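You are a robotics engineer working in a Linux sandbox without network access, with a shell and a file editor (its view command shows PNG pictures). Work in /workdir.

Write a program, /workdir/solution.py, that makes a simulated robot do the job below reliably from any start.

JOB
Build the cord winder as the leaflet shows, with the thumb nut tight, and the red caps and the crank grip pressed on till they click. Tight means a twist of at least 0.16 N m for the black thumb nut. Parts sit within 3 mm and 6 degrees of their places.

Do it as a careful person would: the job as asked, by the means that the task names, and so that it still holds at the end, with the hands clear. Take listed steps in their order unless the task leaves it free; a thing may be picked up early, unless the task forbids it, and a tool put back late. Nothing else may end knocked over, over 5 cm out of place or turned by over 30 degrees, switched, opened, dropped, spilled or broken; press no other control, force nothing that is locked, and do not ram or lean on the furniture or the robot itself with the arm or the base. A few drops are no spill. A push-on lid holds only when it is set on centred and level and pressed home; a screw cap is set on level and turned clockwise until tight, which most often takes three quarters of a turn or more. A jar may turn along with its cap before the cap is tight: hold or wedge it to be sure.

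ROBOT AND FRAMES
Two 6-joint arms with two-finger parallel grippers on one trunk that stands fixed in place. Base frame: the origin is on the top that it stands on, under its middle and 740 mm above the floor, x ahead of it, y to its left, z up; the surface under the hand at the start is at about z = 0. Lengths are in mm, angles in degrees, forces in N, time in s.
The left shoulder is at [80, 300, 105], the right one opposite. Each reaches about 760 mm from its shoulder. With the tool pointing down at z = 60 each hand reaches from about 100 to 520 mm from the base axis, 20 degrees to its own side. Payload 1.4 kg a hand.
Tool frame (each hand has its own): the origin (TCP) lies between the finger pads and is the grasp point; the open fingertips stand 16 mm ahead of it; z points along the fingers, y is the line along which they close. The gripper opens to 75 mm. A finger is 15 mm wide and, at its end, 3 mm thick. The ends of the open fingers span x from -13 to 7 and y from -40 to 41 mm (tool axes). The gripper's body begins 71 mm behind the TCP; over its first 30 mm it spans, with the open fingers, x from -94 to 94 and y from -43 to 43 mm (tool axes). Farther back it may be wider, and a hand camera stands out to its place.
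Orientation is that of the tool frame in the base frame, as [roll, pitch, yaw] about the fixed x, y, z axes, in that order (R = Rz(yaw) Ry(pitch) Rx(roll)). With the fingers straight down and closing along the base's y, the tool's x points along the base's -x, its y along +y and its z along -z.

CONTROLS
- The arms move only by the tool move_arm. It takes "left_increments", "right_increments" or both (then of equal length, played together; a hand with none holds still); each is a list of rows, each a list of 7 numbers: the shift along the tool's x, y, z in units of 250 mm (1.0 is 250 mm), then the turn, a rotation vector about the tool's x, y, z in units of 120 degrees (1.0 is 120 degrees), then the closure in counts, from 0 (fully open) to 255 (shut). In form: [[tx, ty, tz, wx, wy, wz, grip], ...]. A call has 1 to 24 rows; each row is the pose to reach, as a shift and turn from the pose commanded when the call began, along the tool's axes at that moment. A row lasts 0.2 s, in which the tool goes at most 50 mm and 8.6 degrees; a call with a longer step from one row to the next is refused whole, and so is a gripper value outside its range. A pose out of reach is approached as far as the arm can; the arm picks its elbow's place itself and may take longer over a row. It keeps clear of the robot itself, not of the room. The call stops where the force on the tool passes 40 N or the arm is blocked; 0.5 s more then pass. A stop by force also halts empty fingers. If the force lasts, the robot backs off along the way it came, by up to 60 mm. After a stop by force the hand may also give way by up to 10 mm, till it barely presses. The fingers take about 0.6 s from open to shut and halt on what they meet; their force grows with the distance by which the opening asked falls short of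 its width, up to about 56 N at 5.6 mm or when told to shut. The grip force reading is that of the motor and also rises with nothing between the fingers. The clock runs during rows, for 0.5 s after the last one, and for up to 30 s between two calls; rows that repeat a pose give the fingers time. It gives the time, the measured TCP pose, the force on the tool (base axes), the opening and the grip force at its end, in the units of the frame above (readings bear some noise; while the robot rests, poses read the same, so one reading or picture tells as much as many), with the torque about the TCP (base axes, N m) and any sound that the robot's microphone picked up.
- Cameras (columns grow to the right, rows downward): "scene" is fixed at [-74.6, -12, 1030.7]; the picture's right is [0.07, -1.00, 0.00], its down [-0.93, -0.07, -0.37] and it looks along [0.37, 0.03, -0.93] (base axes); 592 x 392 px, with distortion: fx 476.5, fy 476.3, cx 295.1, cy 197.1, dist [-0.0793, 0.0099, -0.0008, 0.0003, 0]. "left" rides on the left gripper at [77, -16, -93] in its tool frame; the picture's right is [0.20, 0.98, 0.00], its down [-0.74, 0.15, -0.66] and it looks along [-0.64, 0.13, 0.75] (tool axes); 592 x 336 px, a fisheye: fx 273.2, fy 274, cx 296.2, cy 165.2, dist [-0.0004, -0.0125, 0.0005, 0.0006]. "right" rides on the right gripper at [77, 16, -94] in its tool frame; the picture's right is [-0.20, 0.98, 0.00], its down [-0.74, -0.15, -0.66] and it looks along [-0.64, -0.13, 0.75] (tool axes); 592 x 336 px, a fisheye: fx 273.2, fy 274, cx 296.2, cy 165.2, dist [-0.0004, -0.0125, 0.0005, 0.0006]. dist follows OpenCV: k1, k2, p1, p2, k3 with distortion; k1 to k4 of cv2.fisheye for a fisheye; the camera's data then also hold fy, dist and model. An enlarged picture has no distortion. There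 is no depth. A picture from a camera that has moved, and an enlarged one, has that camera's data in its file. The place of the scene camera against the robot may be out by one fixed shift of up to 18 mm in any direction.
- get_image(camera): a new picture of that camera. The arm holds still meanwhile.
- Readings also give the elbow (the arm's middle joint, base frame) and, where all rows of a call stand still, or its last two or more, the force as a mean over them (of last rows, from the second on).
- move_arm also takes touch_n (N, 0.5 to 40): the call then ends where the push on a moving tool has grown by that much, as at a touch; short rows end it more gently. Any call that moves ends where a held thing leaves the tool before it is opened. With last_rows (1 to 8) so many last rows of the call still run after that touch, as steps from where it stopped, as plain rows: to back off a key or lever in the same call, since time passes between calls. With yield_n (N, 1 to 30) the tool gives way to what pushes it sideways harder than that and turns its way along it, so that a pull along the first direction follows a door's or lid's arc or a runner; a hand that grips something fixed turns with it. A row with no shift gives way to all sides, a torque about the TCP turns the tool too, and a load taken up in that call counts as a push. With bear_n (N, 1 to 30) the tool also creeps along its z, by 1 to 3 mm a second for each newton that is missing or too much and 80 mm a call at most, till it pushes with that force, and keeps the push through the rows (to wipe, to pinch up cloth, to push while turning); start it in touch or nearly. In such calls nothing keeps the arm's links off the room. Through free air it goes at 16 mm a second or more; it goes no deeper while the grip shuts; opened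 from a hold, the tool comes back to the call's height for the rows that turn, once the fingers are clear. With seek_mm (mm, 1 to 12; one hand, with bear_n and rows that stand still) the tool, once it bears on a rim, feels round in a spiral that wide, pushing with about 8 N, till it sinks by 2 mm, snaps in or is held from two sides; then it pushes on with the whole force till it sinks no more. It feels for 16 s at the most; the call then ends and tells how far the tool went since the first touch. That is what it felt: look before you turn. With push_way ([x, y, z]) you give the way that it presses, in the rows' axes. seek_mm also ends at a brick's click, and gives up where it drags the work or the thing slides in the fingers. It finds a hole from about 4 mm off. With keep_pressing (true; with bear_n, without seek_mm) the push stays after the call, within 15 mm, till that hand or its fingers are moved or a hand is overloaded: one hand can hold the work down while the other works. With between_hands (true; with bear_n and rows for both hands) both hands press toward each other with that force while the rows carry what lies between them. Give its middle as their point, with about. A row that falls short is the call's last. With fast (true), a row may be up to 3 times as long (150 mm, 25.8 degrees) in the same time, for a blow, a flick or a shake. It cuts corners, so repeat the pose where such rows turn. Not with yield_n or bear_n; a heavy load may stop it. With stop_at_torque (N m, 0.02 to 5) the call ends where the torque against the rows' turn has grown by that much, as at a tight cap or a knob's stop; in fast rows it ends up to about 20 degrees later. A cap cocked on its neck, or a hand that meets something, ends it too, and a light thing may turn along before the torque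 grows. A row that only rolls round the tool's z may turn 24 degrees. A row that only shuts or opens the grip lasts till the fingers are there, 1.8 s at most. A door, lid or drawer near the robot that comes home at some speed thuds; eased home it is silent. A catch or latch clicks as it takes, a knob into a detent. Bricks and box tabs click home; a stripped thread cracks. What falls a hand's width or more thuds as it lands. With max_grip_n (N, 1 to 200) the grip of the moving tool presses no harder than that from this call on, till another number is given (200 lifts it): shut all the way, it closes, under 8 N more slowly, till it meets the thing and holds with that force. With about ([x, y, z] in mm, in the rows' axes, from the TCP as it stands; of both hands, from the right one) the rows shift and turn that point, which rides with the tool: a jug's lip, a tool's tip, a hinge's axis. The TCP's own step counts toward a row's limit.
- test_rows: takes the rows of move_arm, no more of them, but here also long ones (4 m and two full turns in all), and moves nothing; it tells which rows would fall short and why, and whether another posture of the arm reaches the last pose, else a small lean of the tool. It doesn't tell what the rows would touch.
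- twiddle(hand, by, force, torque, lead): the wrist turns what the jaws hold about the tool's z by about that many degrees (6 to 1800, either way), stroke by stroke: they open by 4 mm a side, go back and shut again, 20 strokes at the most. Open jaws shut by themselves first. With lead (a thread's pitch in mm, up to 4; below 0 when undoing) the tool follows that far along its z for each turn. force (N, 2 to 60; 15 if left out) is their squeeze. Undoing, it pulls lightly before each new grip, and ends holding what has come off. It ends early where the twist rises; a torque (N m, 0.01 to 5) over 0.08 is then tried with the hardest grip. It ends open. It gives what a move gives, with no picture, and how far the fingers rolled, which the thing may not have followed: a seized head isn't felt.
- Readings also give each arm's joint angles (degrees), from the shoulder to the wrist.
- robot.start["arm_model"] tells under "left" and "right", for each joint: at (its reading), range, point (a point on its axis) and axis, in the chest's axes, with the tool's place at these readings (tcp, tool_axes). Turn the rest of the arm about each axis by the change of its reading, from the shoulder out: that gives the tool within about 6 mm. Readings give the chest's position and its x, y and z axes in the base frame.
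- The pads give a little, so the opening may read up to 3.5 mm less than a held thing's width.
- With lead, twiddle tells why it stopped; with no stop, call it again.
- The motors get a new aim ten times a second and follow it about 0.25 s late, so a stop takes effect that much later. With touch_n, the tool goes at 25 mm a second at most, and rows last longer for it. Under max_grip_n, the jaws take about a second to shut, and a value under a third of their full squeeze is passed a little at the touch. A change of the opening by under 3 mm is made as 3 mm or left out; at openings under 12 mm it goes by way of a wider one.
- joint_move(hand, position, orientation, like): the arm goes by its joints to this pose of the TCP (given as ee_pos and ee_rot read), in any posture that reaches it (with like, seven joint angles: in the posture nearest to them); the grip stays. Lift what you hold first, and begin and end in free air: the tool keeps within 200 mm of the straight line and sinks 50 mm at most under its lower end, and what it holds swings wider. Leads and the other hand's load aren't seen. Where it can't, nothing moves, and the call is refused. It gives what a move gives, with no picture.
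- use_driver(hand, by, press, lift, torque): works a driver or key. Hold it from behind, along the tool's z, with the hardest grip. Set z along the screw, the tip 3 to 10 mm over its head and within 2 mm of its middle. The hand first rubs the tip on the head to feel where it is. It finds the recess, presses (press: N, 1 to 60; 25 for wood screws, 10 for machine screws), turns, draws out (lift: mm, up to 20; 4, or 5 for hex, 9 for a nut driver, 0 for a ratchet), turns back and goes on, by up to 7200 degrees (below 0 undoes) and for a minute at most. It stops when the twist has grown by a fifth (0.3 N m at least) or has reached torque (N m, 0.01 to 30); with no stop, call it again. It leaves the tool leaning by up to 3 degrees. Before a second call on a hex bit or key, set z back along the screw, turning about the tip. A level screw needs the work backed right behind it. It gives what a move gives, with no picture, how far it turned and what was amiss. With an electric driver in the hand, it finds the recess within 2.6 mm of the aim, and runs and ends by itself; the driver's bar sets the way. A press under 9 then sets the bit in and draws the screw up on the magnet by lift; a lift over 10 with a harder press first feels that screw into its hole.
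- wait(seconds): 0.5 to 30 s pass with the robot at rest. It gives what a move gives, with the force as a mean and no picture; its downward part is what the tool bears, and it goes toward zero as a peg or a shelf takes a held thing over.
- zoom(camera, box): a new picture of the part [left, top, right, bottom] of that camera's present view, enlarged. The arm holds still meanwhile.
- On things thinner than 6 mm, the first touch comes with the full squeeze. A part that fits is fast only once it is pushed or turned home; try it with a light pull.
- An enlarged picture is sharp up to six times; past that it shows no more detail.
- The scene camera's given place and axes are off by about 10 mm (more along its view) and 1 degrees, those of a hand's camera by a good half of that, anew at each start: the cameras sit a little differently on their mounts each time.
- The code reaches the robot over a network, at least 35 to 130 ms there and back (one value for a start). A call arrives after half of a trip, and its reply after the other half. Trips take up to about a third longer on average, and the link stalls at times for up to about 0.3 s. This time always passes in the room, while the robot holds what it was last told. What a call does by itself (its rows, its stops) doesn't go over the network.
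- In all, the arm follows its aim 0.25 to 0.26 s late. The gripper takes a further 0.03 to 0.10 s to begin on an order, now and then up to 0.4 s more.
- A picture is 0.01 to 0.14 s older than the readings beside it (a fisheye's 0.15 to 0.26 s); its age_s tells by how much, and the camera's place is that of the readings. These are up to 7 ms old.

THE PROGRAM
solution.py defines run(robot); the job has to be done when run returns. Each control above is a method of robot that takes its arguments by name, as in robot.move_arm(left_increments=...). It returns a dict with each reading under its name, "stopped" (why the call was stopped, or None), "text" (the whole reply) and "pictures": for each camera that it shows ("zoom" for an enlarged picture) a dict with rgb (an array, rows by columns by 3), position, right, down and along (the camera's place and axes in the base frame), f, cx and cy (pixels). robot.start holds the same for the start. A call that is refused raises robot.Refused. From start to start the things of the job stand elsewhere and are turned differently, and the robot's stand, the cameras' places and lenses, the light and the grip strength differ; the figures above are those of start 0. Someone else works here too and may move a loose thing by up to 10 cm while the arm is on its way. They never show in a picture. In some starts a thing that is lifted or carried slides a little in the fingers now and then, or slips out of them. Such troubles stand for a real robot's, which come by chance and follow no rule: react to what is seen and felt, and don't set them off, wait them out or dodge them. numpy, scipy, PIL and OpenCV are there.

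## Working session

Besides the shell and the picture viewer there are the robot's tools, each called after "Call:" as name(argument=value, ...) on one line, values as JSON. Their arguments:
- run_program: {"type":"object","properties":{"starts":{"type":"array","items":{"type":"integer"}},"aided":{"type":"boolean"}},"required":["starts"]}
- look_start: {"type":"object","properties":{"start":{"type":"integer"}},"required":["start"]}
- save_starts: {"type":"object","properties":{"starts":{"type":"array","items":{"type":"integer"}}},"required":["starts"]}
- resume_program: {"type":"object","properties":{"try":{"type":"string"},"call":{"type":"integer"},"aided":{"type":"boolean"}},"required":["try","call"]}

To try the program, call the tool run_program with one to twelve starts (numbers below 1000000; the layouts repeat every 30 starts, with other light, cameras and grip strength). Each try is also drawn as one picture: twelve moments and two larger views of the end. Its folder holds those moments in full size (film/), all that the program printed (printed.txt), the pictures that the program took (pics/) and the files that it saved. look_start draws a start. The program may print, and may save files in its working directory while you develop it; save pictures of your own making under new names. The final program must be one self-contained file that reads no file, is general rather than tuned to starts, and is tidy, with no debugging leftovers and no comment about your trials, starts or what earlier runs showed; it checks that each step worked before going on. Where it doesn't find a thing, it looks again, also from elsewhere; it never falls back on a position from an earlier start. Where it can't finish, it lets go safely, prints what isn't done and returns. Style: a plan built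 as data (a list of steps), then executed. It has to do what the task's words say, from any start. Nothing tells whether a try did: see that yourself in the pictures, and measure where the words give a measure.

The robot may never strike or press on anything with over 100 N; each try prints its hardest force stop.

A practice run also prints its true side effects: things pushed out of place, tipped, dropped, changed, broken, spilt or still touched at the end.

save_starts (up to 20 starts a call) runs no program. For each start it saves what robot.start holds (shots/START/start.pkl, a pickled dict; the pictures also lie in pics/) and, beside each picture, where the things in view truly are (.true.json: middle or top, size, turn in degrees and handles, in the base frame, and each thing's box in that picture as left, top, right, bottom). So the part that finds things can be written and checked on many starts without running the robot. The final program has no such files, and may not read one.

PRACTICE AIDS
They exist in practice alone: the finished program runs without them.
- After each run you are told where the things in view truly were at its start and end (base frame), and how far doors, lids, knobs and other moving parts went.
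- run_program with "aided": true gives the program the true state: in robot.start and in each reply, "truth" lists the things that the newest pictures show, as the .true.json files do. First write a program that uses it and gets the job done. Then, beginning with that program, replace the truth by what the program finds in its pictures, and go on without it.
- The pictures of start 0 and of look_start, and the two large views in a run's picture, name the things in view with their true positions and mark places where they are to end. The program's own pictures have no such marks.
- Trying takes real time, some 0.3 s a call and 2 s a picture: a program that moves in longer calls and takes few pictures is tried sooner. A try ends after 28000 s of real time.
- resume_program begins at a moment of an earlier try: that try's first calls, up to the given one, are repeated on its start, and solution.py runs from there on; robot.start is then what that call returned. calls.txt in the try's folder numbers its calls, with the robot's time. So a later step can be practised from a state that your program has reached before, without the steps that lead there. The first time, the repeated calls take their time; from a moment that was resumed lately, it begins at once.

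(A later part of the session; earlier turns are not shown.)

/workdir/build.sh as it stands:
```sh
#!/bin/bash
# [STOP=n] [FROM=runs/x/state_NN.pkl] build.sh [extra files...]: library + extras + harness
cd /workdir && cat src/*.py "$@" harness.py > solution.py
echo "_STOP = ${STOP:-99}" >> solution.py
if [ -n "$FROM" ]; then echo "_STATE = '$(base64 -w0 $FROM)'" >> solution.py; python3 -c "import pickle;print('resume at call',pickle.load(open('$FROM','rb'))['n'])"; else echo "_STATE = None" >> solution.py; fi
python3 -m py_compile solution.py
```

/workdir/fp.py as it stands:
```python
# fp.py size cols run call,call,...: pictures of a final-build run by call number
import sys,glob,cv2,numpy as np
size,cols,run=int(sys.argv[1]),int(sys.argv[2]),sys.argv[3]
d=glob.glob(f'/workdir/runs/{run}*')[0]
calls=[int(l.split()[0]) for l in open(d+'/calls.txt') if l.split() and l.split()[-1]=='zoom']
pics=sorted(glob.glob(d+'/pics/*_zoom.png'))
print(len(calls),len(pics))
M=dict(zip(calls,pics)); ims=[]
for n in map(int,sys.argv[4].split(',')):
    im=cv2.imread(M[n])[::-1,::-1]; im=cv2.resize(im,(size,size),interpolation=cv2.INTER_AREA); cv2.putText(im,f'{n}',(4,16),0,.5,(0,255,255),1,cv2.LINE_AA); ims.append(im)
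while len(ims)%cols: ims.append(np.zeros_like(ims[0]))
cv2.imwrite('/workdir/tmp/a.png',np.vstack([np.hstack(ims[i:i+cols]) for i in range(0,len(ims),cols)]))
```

```bash
cd /workdir && sed -n 1,170p src/e_table.py; cat harness.py
```

```text
# ------------------------------------------------------------------ what is on the table

class Part(Body):
    """A part of the kit; steps holds the steps of the plan that have been done with it."""

    def __init__(self, kind, pose):
        super().__init__(kind.solids, pose)
        self.kind, self.steps, self.merit = kind, [], 1.0

    @property
    def fitted(self):
        return bool(self.steps)

    @property
    def fallen(self):
        return self.kind is not self.kind.upright

    @property
    def middle(self):
        return carry(self.pose, (0, 0, self.kind.height / 2))


def about_shaft(degrees):
    return motion([0, 0, 0, 0, 0, math.radians(degrees)], np.r_[SHAFT, 0])


class Table:
    """The things that are known to be there."""

    def __init__(self):
        self.plate, self.leaflet, self.parts, self.hints = None, None, [], []

    def lose(self, part):
        """Forgets a part, but not where it was."""
        self.parts.remove(part)
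        self.hints.append(part.pose[:3, 3])

    def missing(self):
        counts = [(kind, kind.count - sum(part.kind.upright is kind for part in self.parts)) for kind in KINDS]
        return [(kind, count) for kind, count in counts if count > 0]

    def bodies(self, but=()):
        return [body for body in (self.plate, self.leaflet, *self.parts) if body and body not in but]

    def floors(self):
        """The flat pieces on which a part may have come to rest."""
        discs = [part for part in self.parts if part.kind.marks]
        return [Body(body.solids[:1], body.pose) for body in (TABLE_TOP, self.plate, *discs)]

    def loose(self, kind):
        return [part for part in self.parts if part.kind.upright is kind and not part.fitted]

    def fitted(self, kind):
        return [part for part in self.parts if part.kind is kind and part.fitted]

    def reel(self):
        """The fitted parts that turn together on the shaft."""
        return [part for kind in (ORANGE, PEG, YELLOW, GRIP) for part in self.fitted(kind)]

    def turn_reel(self, degrees):
        for part in self.reel():
            part.pose = about_shaft(degrees) @ part.pose

    def cloud(self, but=()):
        return np.vstack([np.empty((0, 3))] + [body.cloud() for body in self.bodies(but)])


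# ------------------------------------------------------------------ finding a way

TRAVEL_FLOOR, TRAVEL_ROOM = 68.0, 14.0


def hand_bodies(arm, tool, opening):
    return fingers(tool, opening) + fingers(tool, opening, WEBS) + [Body(arm.solids, tool)]


def clearance(arm, q, opening, cloud, load=None):
    """How near the hand at these joint angles, with a load (in the tool's frame), comes to the cloud."""
    tool = arm.tool_at(q)
    bodies = hand_bodies(arm, tool, opening) + ([load.moved(tool)] if load else [])
    bodies.append(Body([WRIST_MOTOR], arm.stand @ links(arm.side, q + arm.offsets)[3]))
    cloud = cloud[np.abs(cloud[:, :2] - tool[:2, 3]).max(1) < 230]
    room = FAR
    for body in bodies:
        lowest = min(carry(body.pose, solid.points)[:, 2].min() for solid in body.solids)
        points = carry(inverse(body.pose), cloud[cloud[:, 2] > lowest - FAR])
        room = min(room, *(solid.distance(points) for solid in body.solids))
    return room


def lowest_point(arm, q, opening, load=None):
    tool = arm.tool_at(q)
    return min(body.corners()[:, 2].min()
               for body in hand_bodies(arm, tool, opening) + ([load.moved(tool)] if load else []))


def leaning_out(arm, tool):
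    """Joint angles for the tool, leaned outward as far as the wrist's range makes it necessary."""
    bearing = math.radians(arm.bearing_to(tool[:3, 3]))
    axis = np.array([math.sin(bearing), -math.cos(bearing), 0])
    for extra in np.radians(np.arange(0, 50, 2)):
        q = arm.joints_for(motion(np.r_[0, 0, 0, axis * extra], tool[:3, 3]) @ tool)
        if joint_room(q) > 0:
            return q
    return None


def route(arm, goal, cloud):
    """Joint waypoints to the goal that keep clear of things: up, over and down, as low as will do."""
    start, end = arm.joints, arm.joints_for(goal)
    if joint_room(end) < -2:
        raise Trouble(f"the {arm.name} arm can't reach there")
    ends = [arm.tool, goal]
    rooms = [clearance(arm, q, arm.opening, cloud, arm.load) for q in (start, end)]
    rooms = [min(TRAVEL_ROOM, room - 3) if room > 0 else -FAR for room in rooms]

    def rise(tool, height):
        return [leaning_out(arm, shift(z=z - tool[2, 3]) @ tool)
                for z in np.linspace(tool[2, 3], height, int(max(height - tool[2, 3], 0) / 20 + 1.9))[1:]]

    def shortfall(q, wanted):
        return wanted - clearance(arm, q, arm.opening, cloud, arm.load)

    best = None
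    for height in np.arange(min(tool[2, 3] for tool in ends), 290, 20):
        up, down = rise(ends[0], height), rise(ends[1], height)
        if any(q is None for q in up + down):
            break
        first, last = ([start] + up)[-1], ([end] + down)[-1]
        over = [first] + arm.between(first, last, 15.0)
        faults = [shortfall(q, rooms[0]) for q in up] + [shortfall(q, rooms[1]) for q in down]
        for q in over:
            way = [np.linalg.norm(arm.tool_at(q)[:2, 3] - tool[:2, 3]) for tool in ends]
            wanted = min(TRAVEL_ROOM, *(max(room, 3) + 0.2 * far for room, far in zip(rooms, way)))
            faults.append(shortfall(q, wanted) + FAR * (shortfall(q, 0) > 0))
            if min(way) > 25:
                faults.append(TRAVEL_FLOOR - lowest_point(arm, q, arm.opening, arm.load))
        if best is None or max(faults) < best[0]:
            best = max(faults), up + ([end] + down)[::-1]
        if best[0] <= 0:
            break
    if best is None or best[0] > TRAVEL_ROOM - 5:
        raise Trouble(f"there is no free way for the {arm.name} arm")
    return best[1]


def travel(arm, table, goal):
    arm.set_calibration(arm.calibration)
    arm.follow(route(arm, goal, table.cloud()), pace=22.0 if arm.load else 38.0)


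def lookout(arm, point, swing, tilt, height):
    """A pose within reach, as near to the wanted one as can be, with the point in view below the fingertips."""
    changes = [(more, up) for more in range(-45, 31, 3) for up in range(-60, 31, 10) if height + up >= 120]
    for more, up in sorted(changes, key=lambda change: abs(change[0]) + abs(change[1]) / 2):
        tool = hand_pose((0, 0, height + up), arm.bearing_to(np.array(point)) + swing, tilt + more)
        camera = (tool @ arm.mount)[:3, 3]
        sight = tool[:3, :3] @ unit(np.array([-0.42, arm.side * 0.1, 1]))
        tool = shift(*(np.array(point) - camera - sight * (point[2] - camera[2]) / sight[2])) @ tool
        if sight[2] < -0.3 and joint_room(arm.joints_for(tool)) > 1 and arm.reach_to(tool[:3, 3]) > 165:
            return tool
    raise Trouble(f"the {arm.name} arm can't get a view of that place")


# ------------------------------------------------------------------ calibrating an arm on the plate

WIDE_BOX = (128, 0, 464, 336)
# Where to look for the plate (robot's frame, for the left arm), and the views of it that fix the

# ---- dev harness
import pickle as _pk, time as _tm, traceback as _tb, sys as _sys, os as _os, base64 as _b64
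np.set_printoptions(precision=2, suppress=True, linewidth=200)
_ALL = KINDS + [p for k in KINDS for p in k.postures[1:]]
class _Rec:
    def __init__(s, robot):
        s._r = robot; s.start = robot.start; s.Refused = robot.Refused; s.calls = []; s.truth = None; s.t = 0
        s.f = open('rec.pkl', 'wb'); _pk.dump(('start', {}, robot.start), s.f); s.n = 0; s.k = 0
    def __getattr__(s, name):
        def call(**kw):
            r = getattr(s._r, name)(**kw); s.n += 1; s.k = 0; s.t = r.get('t', s.t)
            q = dict(r)
            if q.get('pictures'):
                q['pictures'] = {k: {**p, 'rgb': cv2.imencode('.jpg', p['rgb'], [cv2.IMWRITE_JPEG_QUALITY, 97, cv2.IMWRITE_JPEG_SAMPLING_FACTOR, 0x111111])[1].tobytes()} for k, p in q['pictures'].items()}
            _pk.dump((name, kw, q), s.f); s.f.flush()
            if r.get('truth'): s.truth = r['truth']
            return r
        return call
_out = open('out.txt', 'w'); REC = None; _fits = open('fits.pkl', 'wb')
def dbg(*a):
    print('[%d %.0f]' % (REC.n, REC.t) if REC else '', *a, file=_out, flush=True)
_fit = Fit.__init__; _OL = []; _ol = Outline.__init__
def _ol2(self, *a, **k):
    _ol(self, *a, **k); _OL[:] = _OL[-3:] + [self]
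Outline.__init__ = _ol2
def _fit2(self, shots, *a, **k):
    _fit(self, shots, *a, **k); self.outlines = _OL[-len(shots):]
    v = shots[0][0]
    _pk.dump((getattr(v, 'n', -1), self.outlines[0].pixels.astype(np.float32), self.matched[:len(self.outlines[0].pixels)]), _fits); _fits.flush()
Fit.__init__ = _fit2
_view = View.__init__
def _view2(self, *a, **k):
    _view(self, *a, **k); self.n = REC.n
View.__init__ = _view2
def _save(arms, table, index):
    A = [{k: v for k, v in a.__dict__.items() if k in ('aim', 'rest', 'bias', 'grip', 'mount', 'grey', 'calibration', 'reply')} for a in arms]
    for d, a in zip(A, arms):
        d['lens'] = {**a.lens, 'rgb': a.lens['rgb'].shape}; d['reply'] = {k: v for k, v in a.reply.items() if k not in ('pictures', 'truth', 'arm_model')}
    S = dict(n=REC.n, index=index, arms=A, leaflet=table.leaflet.pose if table.leaflet else None, parts=[(_ALL.index(p.kind), p.pose, [PLAN.index(t) for t in p.steps]) for p in table.parts], hints=table.hints)
    _pk.dump(S, open('state_%02d.pkl' % index, 'wb'))
    if index >= _STOP: raise _Stop()
    return 'state %d saved at call %d' % (index, REC.n)
def _load(robot, S):
    arms = []; table = Table()
    for name, d in zip(SIDES, S['arms']):
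        robot.start = {**d['reply'], 'pictures': {name: {**d['lens'], 'rgb': np.full(d['lens']['rgb'], 128, np.uint8)}}}
        a = Arm(robot, name); a.__dict__.update({k: v for k, v in d.items() if k != 'lens'}); a.set_mount(a.mount); a.set_calibration(a.calibration); arms.append(a)
    table.plate = Body(PLATE, np.eye(4)); table.leaflet = Body(LEAFLET, S['leaflet']) if S['leaflet'] is not None else None
    for k, pose, fitted in S['parts']:
        p = Part(_ALL[k], pose); p.steps = [PLAN[t] for t in fitted or []]; table.parts.append(p)
    table.hints = S.get('hints', [])
    return arms, table
_events = open('events.pkl', 'wb')
def _event(what, arm, table, view, **more):
    _pk.dump(dict(what=what, n=view.n, arm=arm.name, stand=arm.stand, calibration=arm.calibration, mount=arm.mount, grey=arm.grey, camera=view.camera,
                  load=arm.load and (_ALL.index(arm.load.kind), arm.load.pose, arm.load.merit), leaflet=table.leaflet.pose if table.leaflet else None,
                  parts=[(_ALL.index(p.kind), p.pose, [PLAN.index(t) for t in p.steps]) for p in table.parts], **more), _events); _events.flush()
_held, _fixture = sight_held, sight_fixture
def sight_held(arm, table, view, *a):
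    _event('held', arm, table, view); return _held(arm, table, view, *a)
def sight_fixture(arm, table, step, view, reach, *a):
    _event('fixture', arm, table, view, step=PLAN.index(step), reach=reach); return _fixture(arm, table, step, view, reach, *a)
def _step(move, centre):
    s = step_of(move, centre); return '%s %s' % (s[:3], np.degrees(s[3:]))
class _Stop(BaseException): pass
_run = run; _ST = []
def run(robot):
    global REC
    REC = _Rec(robot); t = _tm.time()
    try:
        if _STATE:
            S = _pk.loads(_b64.b64decode(_STATE)); REC.n = S['n']; arms, table = _load(REC, S)
            if 'experiment' in globals(): experiment(arms, table)
            else: execute(arms, table, (Trouble, robot.Refused, ValueError)); stand_clear(arms, table, Trouble)
        else: _run(REC)
    except _Stop: pass
    except Exception:
        dbg(_tb.format_exc()); print(_tb.format_exc()[-300:])
    dbg('real time', _tm.time() - t)

def lean(pose):
    """The angle between the pose's z axis and the vertical."""
    return math.degrees(math.acos(np.clip(pose[2, 2], -1, 1)))
```

```bash
cd /workdir && cat src/f_survey.py; cat src/b_shapes.py
```

```text
# ------------------------------------------------------------------ finding the leaflet and the parts

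def find_leaflet(views, table):
    """The leaflet, from the places where its white margin is brighter than what lies around it."""
    half = LEAFLET_WIDTH / 2
    edge = np.array([(0, y, 0) for y in np.linspace(4 - half, half - 4, 14)]
                    + [(0, side * half, z) for side in (1, -1) for z in range(8, 80, 12)])
    outward = np.where(edge[:, 2:] > 0, np.sign(edge) * [0, 1, 0], -UP)
    probes = carry(LEAFLET_LEAN, edge + outward * np.array([-4, 5, 16])[:, None, None])
    covers = [view.cover(view.hand + [table.plate], 3) for view in views]

    def best_of(xs, ys, yaw):
        places = np.array([(x, y, 0) for x in xs for y in ys])
        points = carry(spin(2, yaw), probes) + places[:, None, None]
        total, seen = 0.0, 1.0
        for view, cover in zip(views, covers):
            pixels = view.project(points)
            level = np.log(sample(view.image[..., 1], pixels) + 4)
            weight = ((sample(cover, pixels) == 0) & view.shows(pixels)).all(1)
            total += weight * np.clip((level[:, 0] - level[:, 1:].max(1)) / 0.15, -0.3, 1)
            seen += weight
        scores = (total / seen).mean(1)
        return scores.max(), *places[scores.argmax(), :2], yaw

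    _, x, y, yaw = max(best_of(range(160, 340, 6), range(-220, 221, 8), yaw) for yaw in range(-9, 10, 3))
    score, x, y, yaw = max(best_of(x + np.arange(-8, 9, 2), y + np.arange(-12, 13, 3), yaw + more)
                           for more in range(-2, 3))
    dbg('leaflet', score, x, y, yaw)
    return Body(LEAFLET, shift(x, y) @ spin(2, yaw)) if score > 0.25 else None


def turned_to_marks(view, kind, pose, others):
    """The pose of a disc, turned about its axis so that studs, holes and pin lie where its face has blots."""
    face = view.cover([Body(kind.solids[:1], pose @ np.diag([0.95, 0.95, 1, 1]))]) > view.cover(others, 3)
    if not face.any():
        return pose
    shade = np.log(view.image[..., 0] + 4)
    blots = np.maximum(1 - view.colour(kind.colour), ramp(np.median(shade[face]) - shade, 0.35, 0.7))
    blots = cv2.GaussianBlur(np.where(face, blots, 0.15).astype(np.float32), (0, 0), 0.8 * view.scale(pose[:3, 3]))
    points = np.array([0.7 * corner + 0.3 * mark.centre for mark in kind.marks
                       for corner in mark.points[::len(mark.points) // 12]])
    points[:, 2] = np.maximum(points[:, 2], DISC_TOP)
    turns = np.arange(-180, 180)
    pixels = view.project(np.array([carry(pose @ spin(2, turn), points) for turn in turns]))
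    scores = np.where(view.shows(pixels), sample(blots, pixels), 0.15).mean(1) - 0.03 * (np.abs(turns) > 20)
    return pose @ spin(2, turns[scores.argmax()])


def rising(bodies, level):
    """Those pieces of the bodies that rise above the level."""
    pieces = [Body([solid], body.pose) for body in bodies for solid in body.solids]
    return [piece for piece in pieces if piece.corners()[:, 2].max() > level + 2]


def likeness(view, part, others):
    """How fully the part's colour fills its place in the view without spilling over its outline."""
    own, band = view.cover([part]), max(2, round(3 * view.scale(part.middle)))
    free = view.cover(rising(others, part.pose[2, 3]), 2) == 0
    inside, outside = free & (own > 0), free & (view.cover([part], band) > view.cover([part], 1))
    colour = view.colour(part.kind.colour)
    return colour[inside].sum() / (inside.sum() + 20) - colour[outside].sum() / (outside.sum() + 20)


def rated(view, part, others, fit):
    """The part as the fit has moved it, with its merit."""
    part = Part(part.kind, fit.move @ part.pose)
    part.merit = fit.quality * likeness(view, part, others)
    return part


def fit_propped(view, part, others):
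    """A disc at any height and slant, going by the patch of its colour that most overlaps its place."""
    patches = cv2.connectedComponents((view.colour(part.kind.colour) > 0.5).astype(np.uint8))[1]
    overlaps = np.bincount(patches[view.cover([part]) > 0], minlength=2)[1:]
    if overlaps.max() < 100:
        return part
    rays = view.rays(cv2.convexHull(np.argwhere(patches.T == overlaps.argmax() + 1))[:, 0])
    first, second = rays[list(divmod((rays @ rays.T).argmin(), len(rays)))]
    distance = 2 * part.kind.radius / np.linalg.norm(first - second)
    pose = shift(*(view.camera[:3, 3] + distance * unit(first + second)))
    for reach in (25, 15, 6):
        windows = narrowing(reach * view.focal / distance)
        pose = Fit([(view, [Body(part.solids[:3], pose)], others)], carry(pose, DISC_TOP * UP),
                   [reach] * 5 + [0.01], windows + [4], windows[-2:] + [4, 3]).move @ pose
    part = Part(part.kind, turned_to_marks(view, part.kind, pose, others))
    return rated(view, part, others, Fit([(view, [part], others)], part.middle, [3] * 6, (), windows + [4, 3, 2.5, 2]))


def fit_resting(view, part, others, reach):
    """The part where it rests according to the view, within reach of where it was thought to be."""
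    others = view.near(part, others + view.hand, reach)
    pose = search(view, [part], others, part.middle, reach, True) @ part.pose
    part = Part(part.kind, turned_to_marks(view, part.kind, pose, others) if part.kind.marks else pose)
    turn = 3 if part.kind.marks or part.kind.lying else 0.01
    scale = view.scale(part.middle)
    fit = Fit([(view, [part], others)], part.middle, [5, 5, 1, 0.01, 0.01, turn],
              narrowing(scale * max(3, part.kind.radius / 9)) + [4], narrowing(1.2 * scale) + [4, 3, 2.5])
    part = rated(view, part, others, fit)
    rival = fit_propped(view, part, others) if part.kind.marks and part.merit < 0.55 else part
    dbg('   propped?', '%.2f %.2f' % (part.merit, rival.merit), rival.pose[:3, 3], 'lean %.1f' % lean(rival.pose)) if rival is not part else None
    return rival if rival.merit > max(part.merit + 0.2, 0.4) and rival.pose[2, 3] > -5 else part


FAIR_MERIT = 0.22


def recognise(views, postures, place, others):
    """The part near the place, in that one of the postures which the clearest views bear out best."""
    views = sorted(views, key=lambda view: -view.clarity(Part(postures[0], shift(*place)), others))[:3]
    parts = [fit_resting(view, Part(posture, shift(*place) @ spin(2, yaw)), others, 25)
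             for posture in postures for yaw in range(0, 360, 20 if posture.lying else 360)
             for view in views[:1 if posture.lying else 3]]
    return max(parts, key=lambda part: part.merit - 0.1 * part.fallen)


def find_parts(views, postures, floor, known, count):
    """Up to count parts of one kind that the views show on the floor, beside the known bodies."""
    kind, low, high = postures[0], floor.corners().min(0), floor.corners().max(0)
    places = np.stack(np.meshgrid(np.arange(low[0], high[0], 3), np.arange(low[1], high[1], 3), high[2]), -1)[:, :, 0]
    cells = places + UP * np.mean([posture.solids[0].centre[2] for posture in postures])
    pixels = [view.project(cells) for view in views]
    weights = [view.shows(at) * view.scale(cells) for view, at in zip(views, pixels)]
    colours = [sample(view.colour(kind.colour), at) for view, at in zip(views, pixels)]

    def mask(bodies):
        for view, at, weight in zip(views, pixels, weights):
            weight *= 1 - sample(view.cover(bodies + view.hand, 4), at)

    mask(rising(known, high[2]))
    found, untried, size = [], floor.covers(places).astype(float), int(kind.radius / 2)
    for _ in range(count + 7):
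        votes = sum(weight * colour for weight, colour in zip(weights, colours)) / (sum(weights) + 0.8)
        votes = (cv2.blur(votes, (size, size)) - cv2.blur(votes, (3 * size, 3 * size))) * untried
        cell = np.unravel_index(votes.argmax(), votes.shape)
        if votes[cell] < 0.12 or len(found) == count:
            break
        part = recognise(views, postures, places[cell], known + found)
        dbg(kind.name, round(votes[cell], 2), places[cell], part.pose[:2, 3], round(part.merit, 2), part.fallen * ('lying %.0f' % heading(part.pose[:2, 0]) if part.kind.lying else 'upside down'))
        untried *= np.linalg.norm(places - places[cell], axis=2) > kind.radius
        if part.merit > FAIR_MERIT + 0.1 * (part.fallen or high[2] > 0):
            found.append(part)
            mask([part])
    for view in views:
        view.maps.clear()
    return found


# Places to look at for loose parts (for the left arm): x, y and the hand's tilt.
LOOKOUTS = [(130, 120, 30), (150, 240, 25), (130, 370, 20), (-70, 320, 5)]
MIRROR_Y = 60.0


def park(arm, table):
    goal = shift(*arm.foot) @ spin(2, 25 * arm.side) @ hand_pose((215, 0, 175), 0, 10)
    if np.linalg.norm(arm.tool[:3, 3] - goal[:3, 3]) > 25:
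        travel(arm, table, goal)


def make_room(arms, table, arm):
    for other in arms:
        if other is not arm:
            park(other, table)


def nearest_arm(arms, table, part):
    """The arm whose hand is nearest to the part; the other one makes room for it."""
    arm = min(arms, key=lambda arm: np.linalg.norm(arm.tool[:3, 3] - part.middle))
    make_room(arms, table, arm)
    return arm


def lookouts(arm):
    return [(np.array([x, y if arm.side > 0 else MIRROR_Y - y, 0]), tilt) for x, y, tilt in LOOKOUTS]


def look_around(arm, table):
    views = []
    for point, tilt in lookouts(arm):
        travel(arm, table, lookout(arm, point, 0, tilt, 180))
        views.append(arm.view(WIDE_BOX))
    park(arm, table)
    return views


def find_missing(arms, table):
    """Looks for the parts whose place isn't known: where they were last, then all over the table."""
    looks = [(min(arms, key=lambda arm: arm.reach_to(point)), point, swing, 25)
             for swing in (0, 35, -35) for point in table.hints]
    near_first = sorted(arms, key=lambda arm: sum(arm.reach_to(point) for point in table.hints))
    looks += [(arm, point, swing, tilt) for swing in (0, 30) for arm in near_first for point, tilt in lookouts(arm)]
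    views = []
    for arm, point, swing, tilt in looks:
        if not table.missing():
            table.hints = []
            return
        try:
            make_room(arms, table, arm)
            travel(arm, table, lookout(arm, point, swing, tilt, 180))
        except Trouble:
            continue
        arm.set_opening(0)
        views = views[-2:] + [arm.view(WIDE_BOX)]
        for kind, count in table.missing():
            finds = [find_parts(views, kind.postures, floor, table.bodies(), count) for floor in table.floors()]
            table.parts += max(finds, key=lambda parts: sum(part.merit for part in parts))


# Poses (for the left arm) in which a camera is calibrated on the fingers: the place, the bearing and the tilt.
FINGER_POSES = [((300, 380, 150), 25, 8), ((240, 420, 170), 45, 5), ((330, 300, 190), 0, 15)]


def calibrate_camera(arm, table):
    for (x, y, z), bearing, tilt in FINGER_POSES:
        travel(arm, table, hand_pose((x, y * arm.side, z), bearing * arm.side, tilt))
        if arm.calibrate_camera():
            return
    raise Trouble(f"the {arm.name} camera doesn't show the fingers where they should be")


def survey(arms, table):
    views = []
    for arm in arms:
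        calibrate_camera(arm, table)
    for arm in arms:
        arm.set_opening(0)
        views += calibrate_arm(arm, table) + look_around(arm, table)
        dbg(arm.name, arm.calibration)
    table.leaflet = find_leaflet(views, table)
    for kind in KINDS:
        table.parts += find_parts(views, [kind], TABLE_TOP, table.bodies(), kind.count)
    find_missing(arms, table)


# ------------------------------------------------------------------ the things of the job

SHAFT, SHAFT_TOP = (0.0, 55.0), 140.8
PINS, PIN_TOP = [(21.0, -85.0), (-21.0, -85.0)], 86.2
DISC_TOP = 8.0
STUDS, STUD_TOP = around(52.0, 30), 23.5
CRANK, CRANK_TOP = (-60.6, 0.0), 26.5

TABLE_TOP = Body([Solid(block((-210, -450, -20), (330, 540, 0)))], np.eye(4))
PLATE = [
    Solid(block((-64.9, -130, -1.5), (64.9, 130, 15.1), 4.2), "plate"),
    Solid(block((-41.9, -105.2, 5), (41.9, -64.8, 46.4), 3.4), "plate"),
    Solid(lathe([(14.9, 8), (14.9, 20.4)], SHAFT), "plate"),
    Solid(lathe([(6, 10), (6, 126), (5.3, 126.7)], SHAFT), "steel"),
    Solid(lathe([(3.9, 110), (3.9, SHAFT_TOP - 0.7), (3.2, SHAFT_TOP)], SHAFT), "steel"),
    *[Solid(lathe([(4, 35), (4, PIN_TOP - 0.7), (3.3, PIN_TOP)], at), "steel") for at in PINS],
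    *[Solid(lathe([(4.8, 15), (4.3, 16.2), (2.2, 17.4)], (x, y)), "steel") for x in (-54, 54) for y in (-119, 119)],
]
LEAFLET_WIDTH, LEAFLET_LEAN = 424.0, shift(z=3) @ spin(1, 30)
LEAFLET = [Solid(carry(LEAFLET_LEAN, block((-2, -215, -3), (2, 215, 303))))]


def disc(colour, hub_top):
    return [Solid(lathe([(74.3, 0), (75, 0.7), (75, DISC_TOP - 0.7), (74.3, DISC_TOP)]), colour),
            Solid(lathe([(15, 2), (15, hub_top - 0.7), (14.3, hub_top)]), colour), hole(6.4, hub_top)]


class Kind:
    """A kind of loose part. It stands on z = 0 and is gripped where it is width wide, with the
    fingertips at the height tips. It may also come to rest turned over by the angles in falls."""

    def __init__(self, name, count, width, tips, solids, falls=()):
        self.name, self.count, self.width, self.tips, self.solids = name, count, width, tips, solids
        corners = np.vstack([solid.points for solid in solids])
        self.radius, self.height = np.hypot(*corners[:, :2].T).max(), corners[:, 2].max()
        self.footprint = np.ptp(corners[corners[:, 2] < 0.1, 0])
        self.colour = solids[0].colour
        self.marks = [solid for solid in solids if np.hypot(*solid.centre[:2]) > 5]
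        self.upright, self.turn, self.lying = self, np.eye(4), False
        self.postures = [self] + [Fallen(self, degrees) for degrees in falls]


class Fallen(Kind):
    """A kind as it rests on its side, its top toward x, or upside down; turn is the upright kind's pose in it."""

    def __init__(self, upright, degrees):
        turn = spin(1, degrees) @ shift(z=-0.6 * upright.height)
        low, high = np.percentile(Body(upright.solids, turn).corners()[:, 2], (0, 100))
        turn = shift(z=-low) @ turn
        solids = [Solid(carry(turn, solid.points), solid.colour) for solid in upright.solids + [hole(4.7, 0)]]
        super().__init__(upright.name, 0, upright.width, max((high - low) / 2 - 6.5, 2.5), solids)
        self.upright, self.turn, self.lying, self.marks = upright, turn, degrees == 90, []


ROLLER = Kind("grey roller", 2, 34, 10, [
    Solid(lathe([(16.8, 0), (17, 0.2), (17, 6.7), (15, 15.01)]), "grey"),
    Solid(lathe([(15, 14.99), (17, 23.3), (17, 29.8), (16.8, 30)]), "grey", rim=29.8), hole(4.7, 29.3)], [90])
CAP = Kind("red cap", 2, 18, 3, [Solid(lathe([(8.7, 0), (9, 0.3), (9, 12.4), (6.8, 16)]), "red")], [90, 180])
RING = Kind("white ring", 2, 30, 1.5, [
    Solid(lathe([(14.4, 0), (15, 0.6), (15, 9.4), (14.4, 10)]), "white", rim=10), hole(7.6, 10)])
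PEG = Kind("blue peg", 6, 20, 26, [
    Solid(lathe([(10, 0), (10, 50)]), "blue"), Solid(lathe([(5.1, 45), (5.1, 58.5), (3.05, 62)]), "blue")], [90])
NUT = Kind("black thumb nut", 1, 35, 5, [
    Solid(lathe([(16.55, 7), (16.55, 18)]), "black", rim=18), Solid(lathe([(17.1, 6), (17.1, 16.3)]), "black"),
    Solid(lathe([(10, 0), (10, 7)]), "black"), hole(4.3, 18)], [90, 180])
GRIP = Kind("green crank grip", 1, 22, 12, [Solid(lathe([(10.8, 0), (11, 0.2), (11, 33), (8, 40)]), "green")], [90])
ORANGE = Kind("orange disc", 1, 30, 12, disc("orange", 32) + [
    Solid(lathe([(5, 2), (5, STUD_TOP - 3.3), (3.4, STUD_TOP)], at), "steel") for at in STUDS])
YELLOW = Kind("yellow disc", 1, 30, 11, disc("yellow", 28) + [hole(5.7, DISC_TOP, at) for at in STUDS] + [
    Solid(lathe([(3.6, 2), (3.6, CRANK_TOP - 0.8), (3, CRANK_TOP)], CRANK), "steel")])
KINDS = [ORANGE, YELLOW, PEG, GRIP, CAP, NUT, ROLLER, RING]


# ------------------------------------------------------------------ the hands

# Cross-sections of the finger on the +y side, from its tip to its root.
FINGER_SECTIONS = np.array([
    [(5.97, 0, 16), (5.97, 3.01, 16), (-6.66, 0, 15.32), (-6.66, 2.6, 15.32)],
    [(6.25, 0.6, -10.65), (6.25, 7.39, -10.65), (-30.26, 1.12, -10.39), (-30.26, 5, -10.39)],
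    [(6.66, 1.44, -47.82), (6.66, 22.47, -47.82), (-56.21, 2.48, -42.4), (-56.21, 8, -42.4)],
    [(6.01, 1.76, -61.94), (6.01, 24.4, -61.94), (-64.34, 3.28, -61.43), (-64.34, 20.4, -61.43)]])
FINGERS = {side: [Solid(FINGER_SECTIONS[k:k + 2].reshape(-1, 3) * [1, side, 1], "black" if k < 2 else None)
                  for k in range(3)] + [Solid(block((-94, side * 12 - 13, -80), (9, side * 12 + 13, -57)))]
           for side in (1, -1)}
# The web from the back of each finger to its slide, which the camera doesn't see.
WEB = np.array([(-30, 0, -8), (-30, 6, -8), (-94, 0, -54), (-94, 25, -54), (-30, 0, -57), (-30, 25, -57)])
WEBS = {side: [Solid(WEB * [1, side, 1])] for side in (1, -1)}
PALM = [Solid(block((-95, -46, -97), (9, 46, -62))), Solid(block((-95, -30, -200), (-13, 30, -95), 12))]
WRIST_MOTOR = Solid(block((-45, -35, -33), (98, 35, 110), 15))
FULL_OPENING = 75.0


def fingers(tool, opening, shapes=FINGERS):
    return [Body(shapes[side], tool @ shift(y=side * opening / 2)) for side in (1, -1)]


def camera_solids(mount):
    """The camera at its place on the hand, and the bar that holds it."""
    case = carry(mount, block((-16, -16, -34), (16, 16, 3)))
    bar = np.vstack([carry(mount, block((-9, -9, -34), (9, 9, -20))), block((-20, -10, -144), (-10, 10, -126))])
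    return [Solid(case), Solid(bar)]
```

```bash
cd /workdir && python3 fp.py 500 2 058_start227 129,131 && cp tmp/a.png tmp/b.png && python3 fp.py 400 3 058_start223 531,534,543,546,554,562
```

```text
50 50
151 151
```

View /workdir/tmp/b.png

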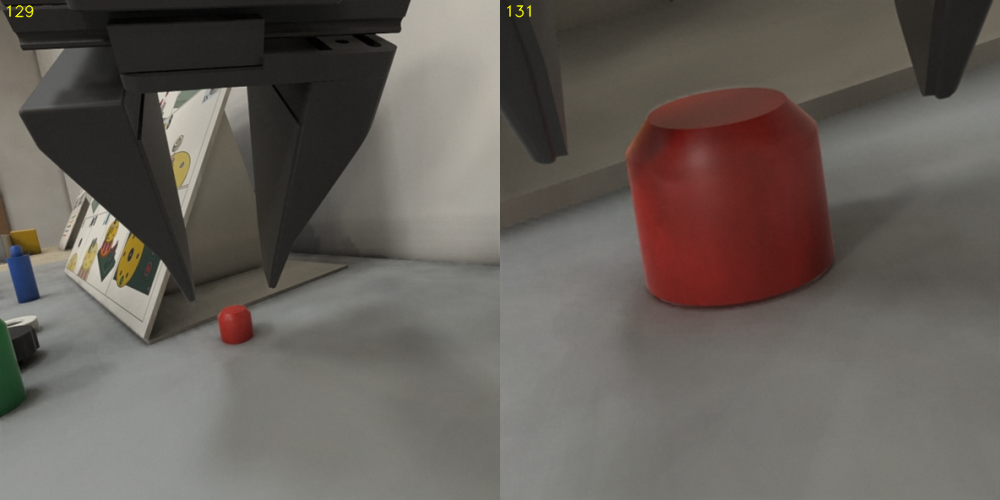

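View /workdir/tmp/a.png

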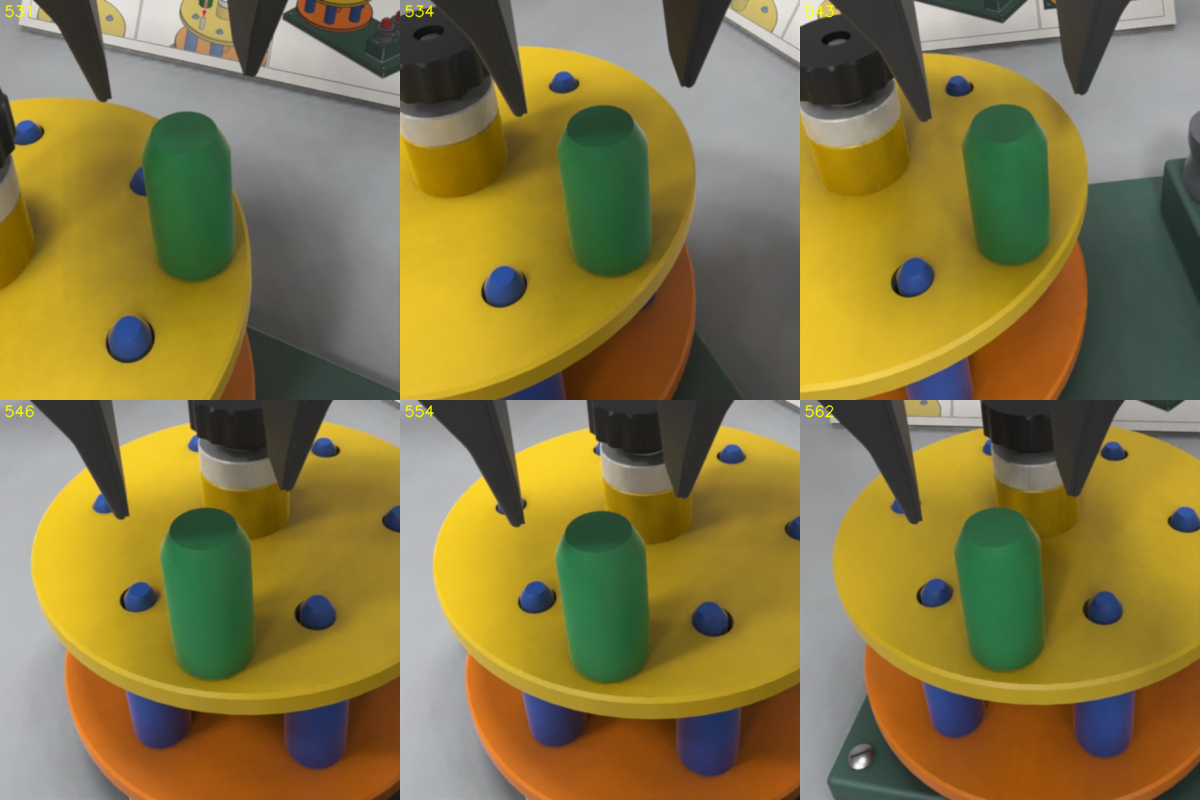

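```bash
cd /workdir && STOP=4 ./build.sh && sed -n 1,135p src/a_geom.py | sed -n 60,135p; sed -n 170,290p src/e_table.py; cat dev.py
```

```text
    turn = Rotation.from_matrix(pose[:3, :3]).as_rotvec()
    return np.r_[carry(pose, centre) - centre, turn]


def unit(vectors):
    return vectors / (np.linalg.norm(vectors, axis=-1, keepdims=True) + 1e-12)


def heading(vector):
    return math.degrees(math.atan2(vector[1], vector[0]))


def wrap(degrees, period=360.0):
    return (degrees + period / 2) % period - period / 2


def aligning(axis, target):
    """The shortest turn (a rotation vector) that takes one unit vector to another."""
    normal = np.cross(axis, target)
    return unit(normal) * math.atan2(np.linalg.norm(normal), axis @ target)


# ------------------------------------------------------------------ arm kinematics

SIDES = {"left": 1, "right": -1}
FINGERS_DOWN = spin(1, 180)
WRIST_TO_TOOL = FINGERS_DOWN @ shift(44, 0, 166.25)
UPPER_ARM, FOREARM, FOREARM_RISE, WRIST_LINK = 264.0, 245.0, 60.0, 74.0
JOINT_LOW = np.array([-140, -80, 8, -85, 8, -113])
JOINT_HIGH = np.array([165, 110, 168, 85, 172, 113])


def links(side, q):
    """Poses of the shoulder, the elbow, the forearm's end, the wrist and the tool."""
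    shoulder = shift(60, 300 * side, 105) @ spin(2, -side * q[0]) @ shift(20)
    elbow = shoulder @ spin(1, q[1]) @ shift(z=UPPER_ARM)
    forearm = elbow @ spin(1, q[2] - 90) @ shift(FOREARM, 0, FOREARM_RISE)
    wrist = forearm @ spin(1, q[3] - 90) @ shift(z=-WRIST_LINK)
    tool = wrist @ spin(0, side * (q[4] - 90)) @ spin(2, side * q[5]) @ WRIST_TO_TOOL
    return shoulder, elbow, forearm, wrist, tool


def solve_joints(side, tool):
    """Joint angles for a tool pose; not numbers where it is out of reach."""
    wrist = shift(-60, -300 * side, -105) @ tool @ inverse(WRIST_TO_TOOL)
    swing = heading(wrist[:2, 3])
    wrist = spin(2, -swing) @ wrist
    pitch = math.atan2(wrist[0, 2], wrist[2, 2])
    out = wrist[0, 3] + WRIST_LINK * math.sin(pitch) - 20
    up = wrist[2, 3] + WRIST_LINK * math.cos(pitch)
    span = math.hypot(out, up)
    cosine = (UPPER_ARM ** 2 + span ** 2 - FOREARM ** 2 - FOREARM_RISE ** 2) / (2 * UPPER_ARM * span)
    if abs(cosine) > 1:
        return np.full(6, np.nan)
    upper = math.atan2(out, up) - math.acos(cosine)
    fore = math.atan2(out - UPPER_ARM * math.sin(upper), up - UPPER_ARM * math.cos(upper))
    fore += math.atan2(FOREARM_RISE, FOREARM)
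    q = np.degrees([0, upper, fore - upper, pitch - fore, -side * math.asin(np.clip(wrist[1, 2], -1, 1)),
                    side * math.atan2(wrist[1, 0], wrist[1, 1])])
    return q + [-side * swing, 0, 0, 180, 90, 0]


def joint_room(q):
    """Degrees left to the nearest joint limit; negative where the pose is out of reach."""
    return -90.0 if np.isnan(q[0]) else float(np.minimum(q - JOINT_LOW, JOINT_HIGH - q).min())


def hand_pose(position, bearing, tilt):
    """The tool at position, its fingers leaning by tilt from straight down toward the bearing."""
    return shift(*position) @ spin(2, bearing) @ spin(1, -tilt) @ FINGERS_DOWN


# ------------------------------------------------------------------ solids

class Solid:
    """A convex piece of a thing.
# Where to look for the plate (robot's frame, for the left arm), and the views of it that fix the
# arm's calibration: (swing, tilt, height).
PLATE_GUESSES = [(330, -30), (330, 120), (330, -170), (220, 0)]
PLATE_VIEWS = [(0, 22, 185), (-35, 25, 185), (35, 25, 185), (0, 42, 175), (15, 30, 235), (-15, 12, 175)]


def spot_plate(view):
    """The plate's rough pose in a view that shows most of it, else None."""
    seen = view.cover(view.hand, 6) == 0
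    evidence = (seen * (view.colour("plate") * (1 - view.colour("green")) - 0.4)).astype(np.float32)
    cells = np.stack(np.meshgrid(np.arange(-100, 101) * 4.0, np.arange(-100, 101) * 4.0, [18.0]), -1)[:, :, 0]
    best = (0.25, None)
    for yaw in range(-90, 90, 4):
        frame = shift(300) @ spin(2, yaw)
        pixels = view.project(carry(frame, cells))
        score = cv2.blur(sample(evidence, pixels) * view.shows(pixels), (33, 65), borderType=cv2.BORDER_CONSTANT)
        if score.max() > best[0]:
            row, column = np.unravel_index(score.argmax(), score.shape)
            best = score.max(), frame @ shift(*cells[row, column, :2])
    return best[1]


def fit_plate(view, pose, spread, colour_windows):
    fit = Fit([(view, [Body(PLATE, pose)], view.hand)], pose[:3, 3], spread, colour_windows)
    return fit, fit.move @ pose


def solve_arm(arm, sights):
    """Calibrates the arm so that the cameras' poses agree with the sights of the plate.

    A sight holds joint angles, the camera's pose as seen from the plate and that pose's weight.
    """
    def misfit(values):
        arm.set_calibration(values)
        errors = [weight @ step_of(arm.tool_at(q) @ arm.mount @ inverse(camera), camera[:3, 3])
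                  for q, camera, weight in sights]
        return np.r_[np.ravel(errors), (values - usual) / CALIBRATION_SPREAD]

    usual = np.r_[arm.calibration[:2], 0, arm.calibration[3], np.zeros(13)]
    arm.set_calibration(least_squares(misfit, arm.calibration, loss="soft_l1", max_nfev=30).x)


def sight_of(q, view, fit, pose):
    """What a fit of the plate tells about the camera that took the view."""
    lever = np.eye(6)
    lever[:3, 3:] = np.cross(view.camera[:3, 3] - pose[:3, 3], np.eye(3))
    lever = np.kron(np.eye(2), pose[:3, :3].T) @ lever
    doubt = lever @ np.linalg.inv(fit.information / 20 + 1e-6 * np.eye(6)) @ lever.T
    doubt += np.diag(np.r_[[0.8] * 3, np.radians([0.15] * 3)] ** 2)
    return q, inverse(pose) @ view.camera, np.linalg.inv(np.linalg.cholesky(doubt))


def find_plate(arm, swing):
    """Ties the arm's frame to the plate by a view that leaves no doubt about which way round it lies."""
    arm.set_calibration(np.zeros(len(CALIBRATION_SPREAD)))
    for x, y in PLATE_GUESSES:
        place = x, y * arm.side
        for more in (0, 15, -15):
            travel(arm, Table(), lookout(arm, (*place, 15), (swing + more) * arm.side, 35, 195))
            view = arm.view(WIDE_BOX)
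            pose = spot_plate(view)
            if pose is None:
                break
            fits = [fit_plate(view, pose @ spin(2, turn), [25, 25, 20, 5, 5, 6], (40, 30, 22, 15, 10, 7, 5))
                    for turn in (0, 180)]
            (rival, _), (fit, pose) = sorted(fits, key=lambda pair: pair[0].quality)
            dbg('find plate', arm.name, '%.2f %.2f' % (fit.quality, rival.quality), pose[:3, 3])
            if fit.quality > max(0.5, rival.quality + 0.15):
                sight = sight_of(arm.joints, view, fit, pose)
                arm.set_calibration(np.r_[pose[:2, 3], 0, heading(pose[:2, 0]), np.zeros(13)])
                solve_arm(arm, [sight])
                return [(arm.joints, view)], [sight]
            place = pose[:2, 3]
    raise Trouble(f"the {arm.name} camera doesn't find the base plate")


def retaken(arm, q, view):
    """The view with its camera and hand where the arm's present calibration puts them."""
    move = arm.tool_at(q) @ arm.mount @ inverse(view.camera)
    view.camera, view.hand = move @ view.camera, [body.moved(move) for body in view.hand]
    return view


def view_plate(arm, table, shots, sights):
    """Adds views of the plate from several sides to the shots, and calibrates the arm as it goes."""
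    for swing, tilt, height in PLATE_VIEWS:
        travel(arm, table, lookout(arm, (0, 0, 20), swing * arm.side, tilt, height))
        view = arm.view_of(table.plate.corners(), 20)
        shots.append((arm.joints, view))
        fit, pose = fit_plate(view, np.eye(4), [10, 10, 10, 2, 2, 2], (30, 20, 14, 9, 6))
        if fit.quality > 0.45:
            sights.append(sight_of(arm.joints, view, fit, pose))
            solve_arm(arm, sights)
    return shots


def reconcile(arm, shots):
    """Calibrates the arm on all the shots together; tells whether enough of them agree."""
    fits = [(q, view, *fit_plate(retaken(arm, q, view), np.eye(4), [1, 1, 1, 0.2, 0.2, 0.2], (6,)))
            for q, view in shots]
    sights = [sight_of(*entry) for entry in fits if entry[2].quality > 0.55]
    dbg('plate q', np.array([entry[2].quality for entry in fits]))
    if len(sights) >= 4:
        solve_arm(arm, sights)
    return len(sights) >= 4


def calibrate_arm(arm, table):
    """Finds where the arm stands from the plate and how far its joints are off; gives the views."""
    table.plate = Body(PLATE, np.eye(4))
    for swing in (0, 20, -20):
        shots = view_plate(arm, table, *find_plate(arm, swing))
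        if all(reconcile(arm, shots) for _ in range(2)):
            return [retaken(arm, q, view) for q, view in shots]
    raise Trouble(f"the {arm.name} arm's views of the plate don't agree")
import glob,pickle,json,sys,time,os
for _f in sorted(glob.glob('/workdir/src/*.py')): exec(compile(open(_f).read(),_f,'exec'))
from PIL import Image
_ALL = KINDS + [p for k in KINDS for p in k.postures[1:]]
np.set_printoptions(precision=2,suppress=True,linewidth=200)
def draw(v,o=None,m=None,size=None):
    im=np.clip(v.image,0,255).astype(np.uint8).copy()
    if o is not None:
        for k,u in enumerate(o.pixels): cv2.circle(im,tuple(np.round(u*16).astype(int)),14,(255,0,255) if m is None or m[k] else (0,255,255),-1,cv2.LINE_AA,4)
    im=im[::-1,::-1].copy()
    return im if size is None else cv2.resize(im,(size,size),interpolation=cv2.INTER_AREA)
def drawfit(F,shots,size=None):
    out=[];k=0
    for (v,_,_),o in zip(shots,F.outlines): out.append(draw(v,o,F.matched[k:k+len(o.pixels)],size)); k+=len(o.pixels)
    return out
def sheet(ims,cols=4,path='/workdir/tmp/a.png'):
    ims=list(ims)
    while len(ims)%cols: ims.append(ims[0]*0)
    Image.fromarray(np.vstack([np.hstack(ims[k:k+cols]) for k in range(0,len(ims),cols)])).save(path)
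class Fake:
    def __init__(s,start): s.start=pickle.load(open(f'/workdir/shots/{start}/start.pkl','rb')); s.queue=[]
    def move_arm(s,**k): return s.queue[0]['read']
    def zoom(s,**k): return {'pictures':{'zoom':s.queue.pop(0)['pic']}}
def records(run):
    out=[]
    with open(glob.glob(f'/workdir/runs/{run}*/rec.pkl')[0],'rb') as f:
        while True:
            try: out.append(pickle.load(f))
            except EOFError: return out
def decode(r):
    r=dict(r)
    if r.get('pictures'): r['pictures']={k:{**p,'rgb':cv2.imdecode(np.frombuffer(p['rgb'],np.uint8),1) if isinstance(p['rgb'],bytes) else p['rgb']} for k,p in r['pictures'].items()}
    return r
class End(BaseException): pass
class Replay:
    class Refused(Exception): pass
    def __init__(s,run,stop=None): s.rec=records(run); s.start=s.rec[0][2]; s.n=0; s.t=0; s.stop=stop or len(s.rec)-1; s.truth=None
    def __getattr__(s,name):
        def call(**kw):
            if s.n>=s.stop: raise End()
            s.n+=1; nm,k,r=s.rec[s.n]
            if nm!=name: print('replay diverges at',s.n,nm,name); raise End()
            s.t=r.get('t',s.t); return decode(r)
        return call
def dbg(*a): print(*a)
def loadviews(s,D=[]):
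    if not D: D.append(pickle.load(open('/workdir/tmp/views.pkl','rb')))
    return [View(pic,cam,fingers(tool,0)+[Body(PALM,tool)],grey) for n,q,pic,cam,tool,grey in D[0][s]['views']]
def _step(move, centre):
    s = step_of(move, centre); return '%s %s' % (s[:3], np.degrees(s[3:]))
class Dummy:
    def test_rows(s,**k): return {'text':''}
def load_state(path):
    S=pickle.load(open(path,'rb')); arms=[]; table=Table(); robot=Dummy()
    for name,d in zip(SIDES,S['arms']):
        robot.start={**d['reply'],'pictures':{name:{**d['lens'],'rgb':np.full(d['lens']['rgb'],128,np.uint8)}}}
        a=Arm(robot,name); a.__dict__.update({k:v for k,v in d.items() if k!='lens'}); a.set_mount(a.mount); a.set_calibration(a.calibration); arms.append(a)
    table.plate=Body(PLATE,np.eye(4)); table.leaflet=Body(LEAFLET,S['leaflet']) if S['leaflet'] is not None else None
    for k,pose,fitted in S['parts']:
        p=Part(_ALL[k],pose); p.steps=[PLAN[t] for t in fitted] if isinstance(fitted,list) else [PLAN[0]]*fitted; table.parts.append(p)
    return arms,table
def view_at(R,n,arm):
    k=n-1
    while R[k][0]!='move_arm': k-=1
    arm.reply=R[k][2]; tool=arm.tool
    return View(decode(R[n][2])['pictures']['zoom'],tool@arm.mount,fingers(tool,arm.opening)+[Body(PALM,tool)],arm.grey)

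def lean(pose):
    """The angle between the pose's z axis and the vertical."""
    return math.degrees(math.acos(np.clip(pose[2, 2], -1, 1)))
```

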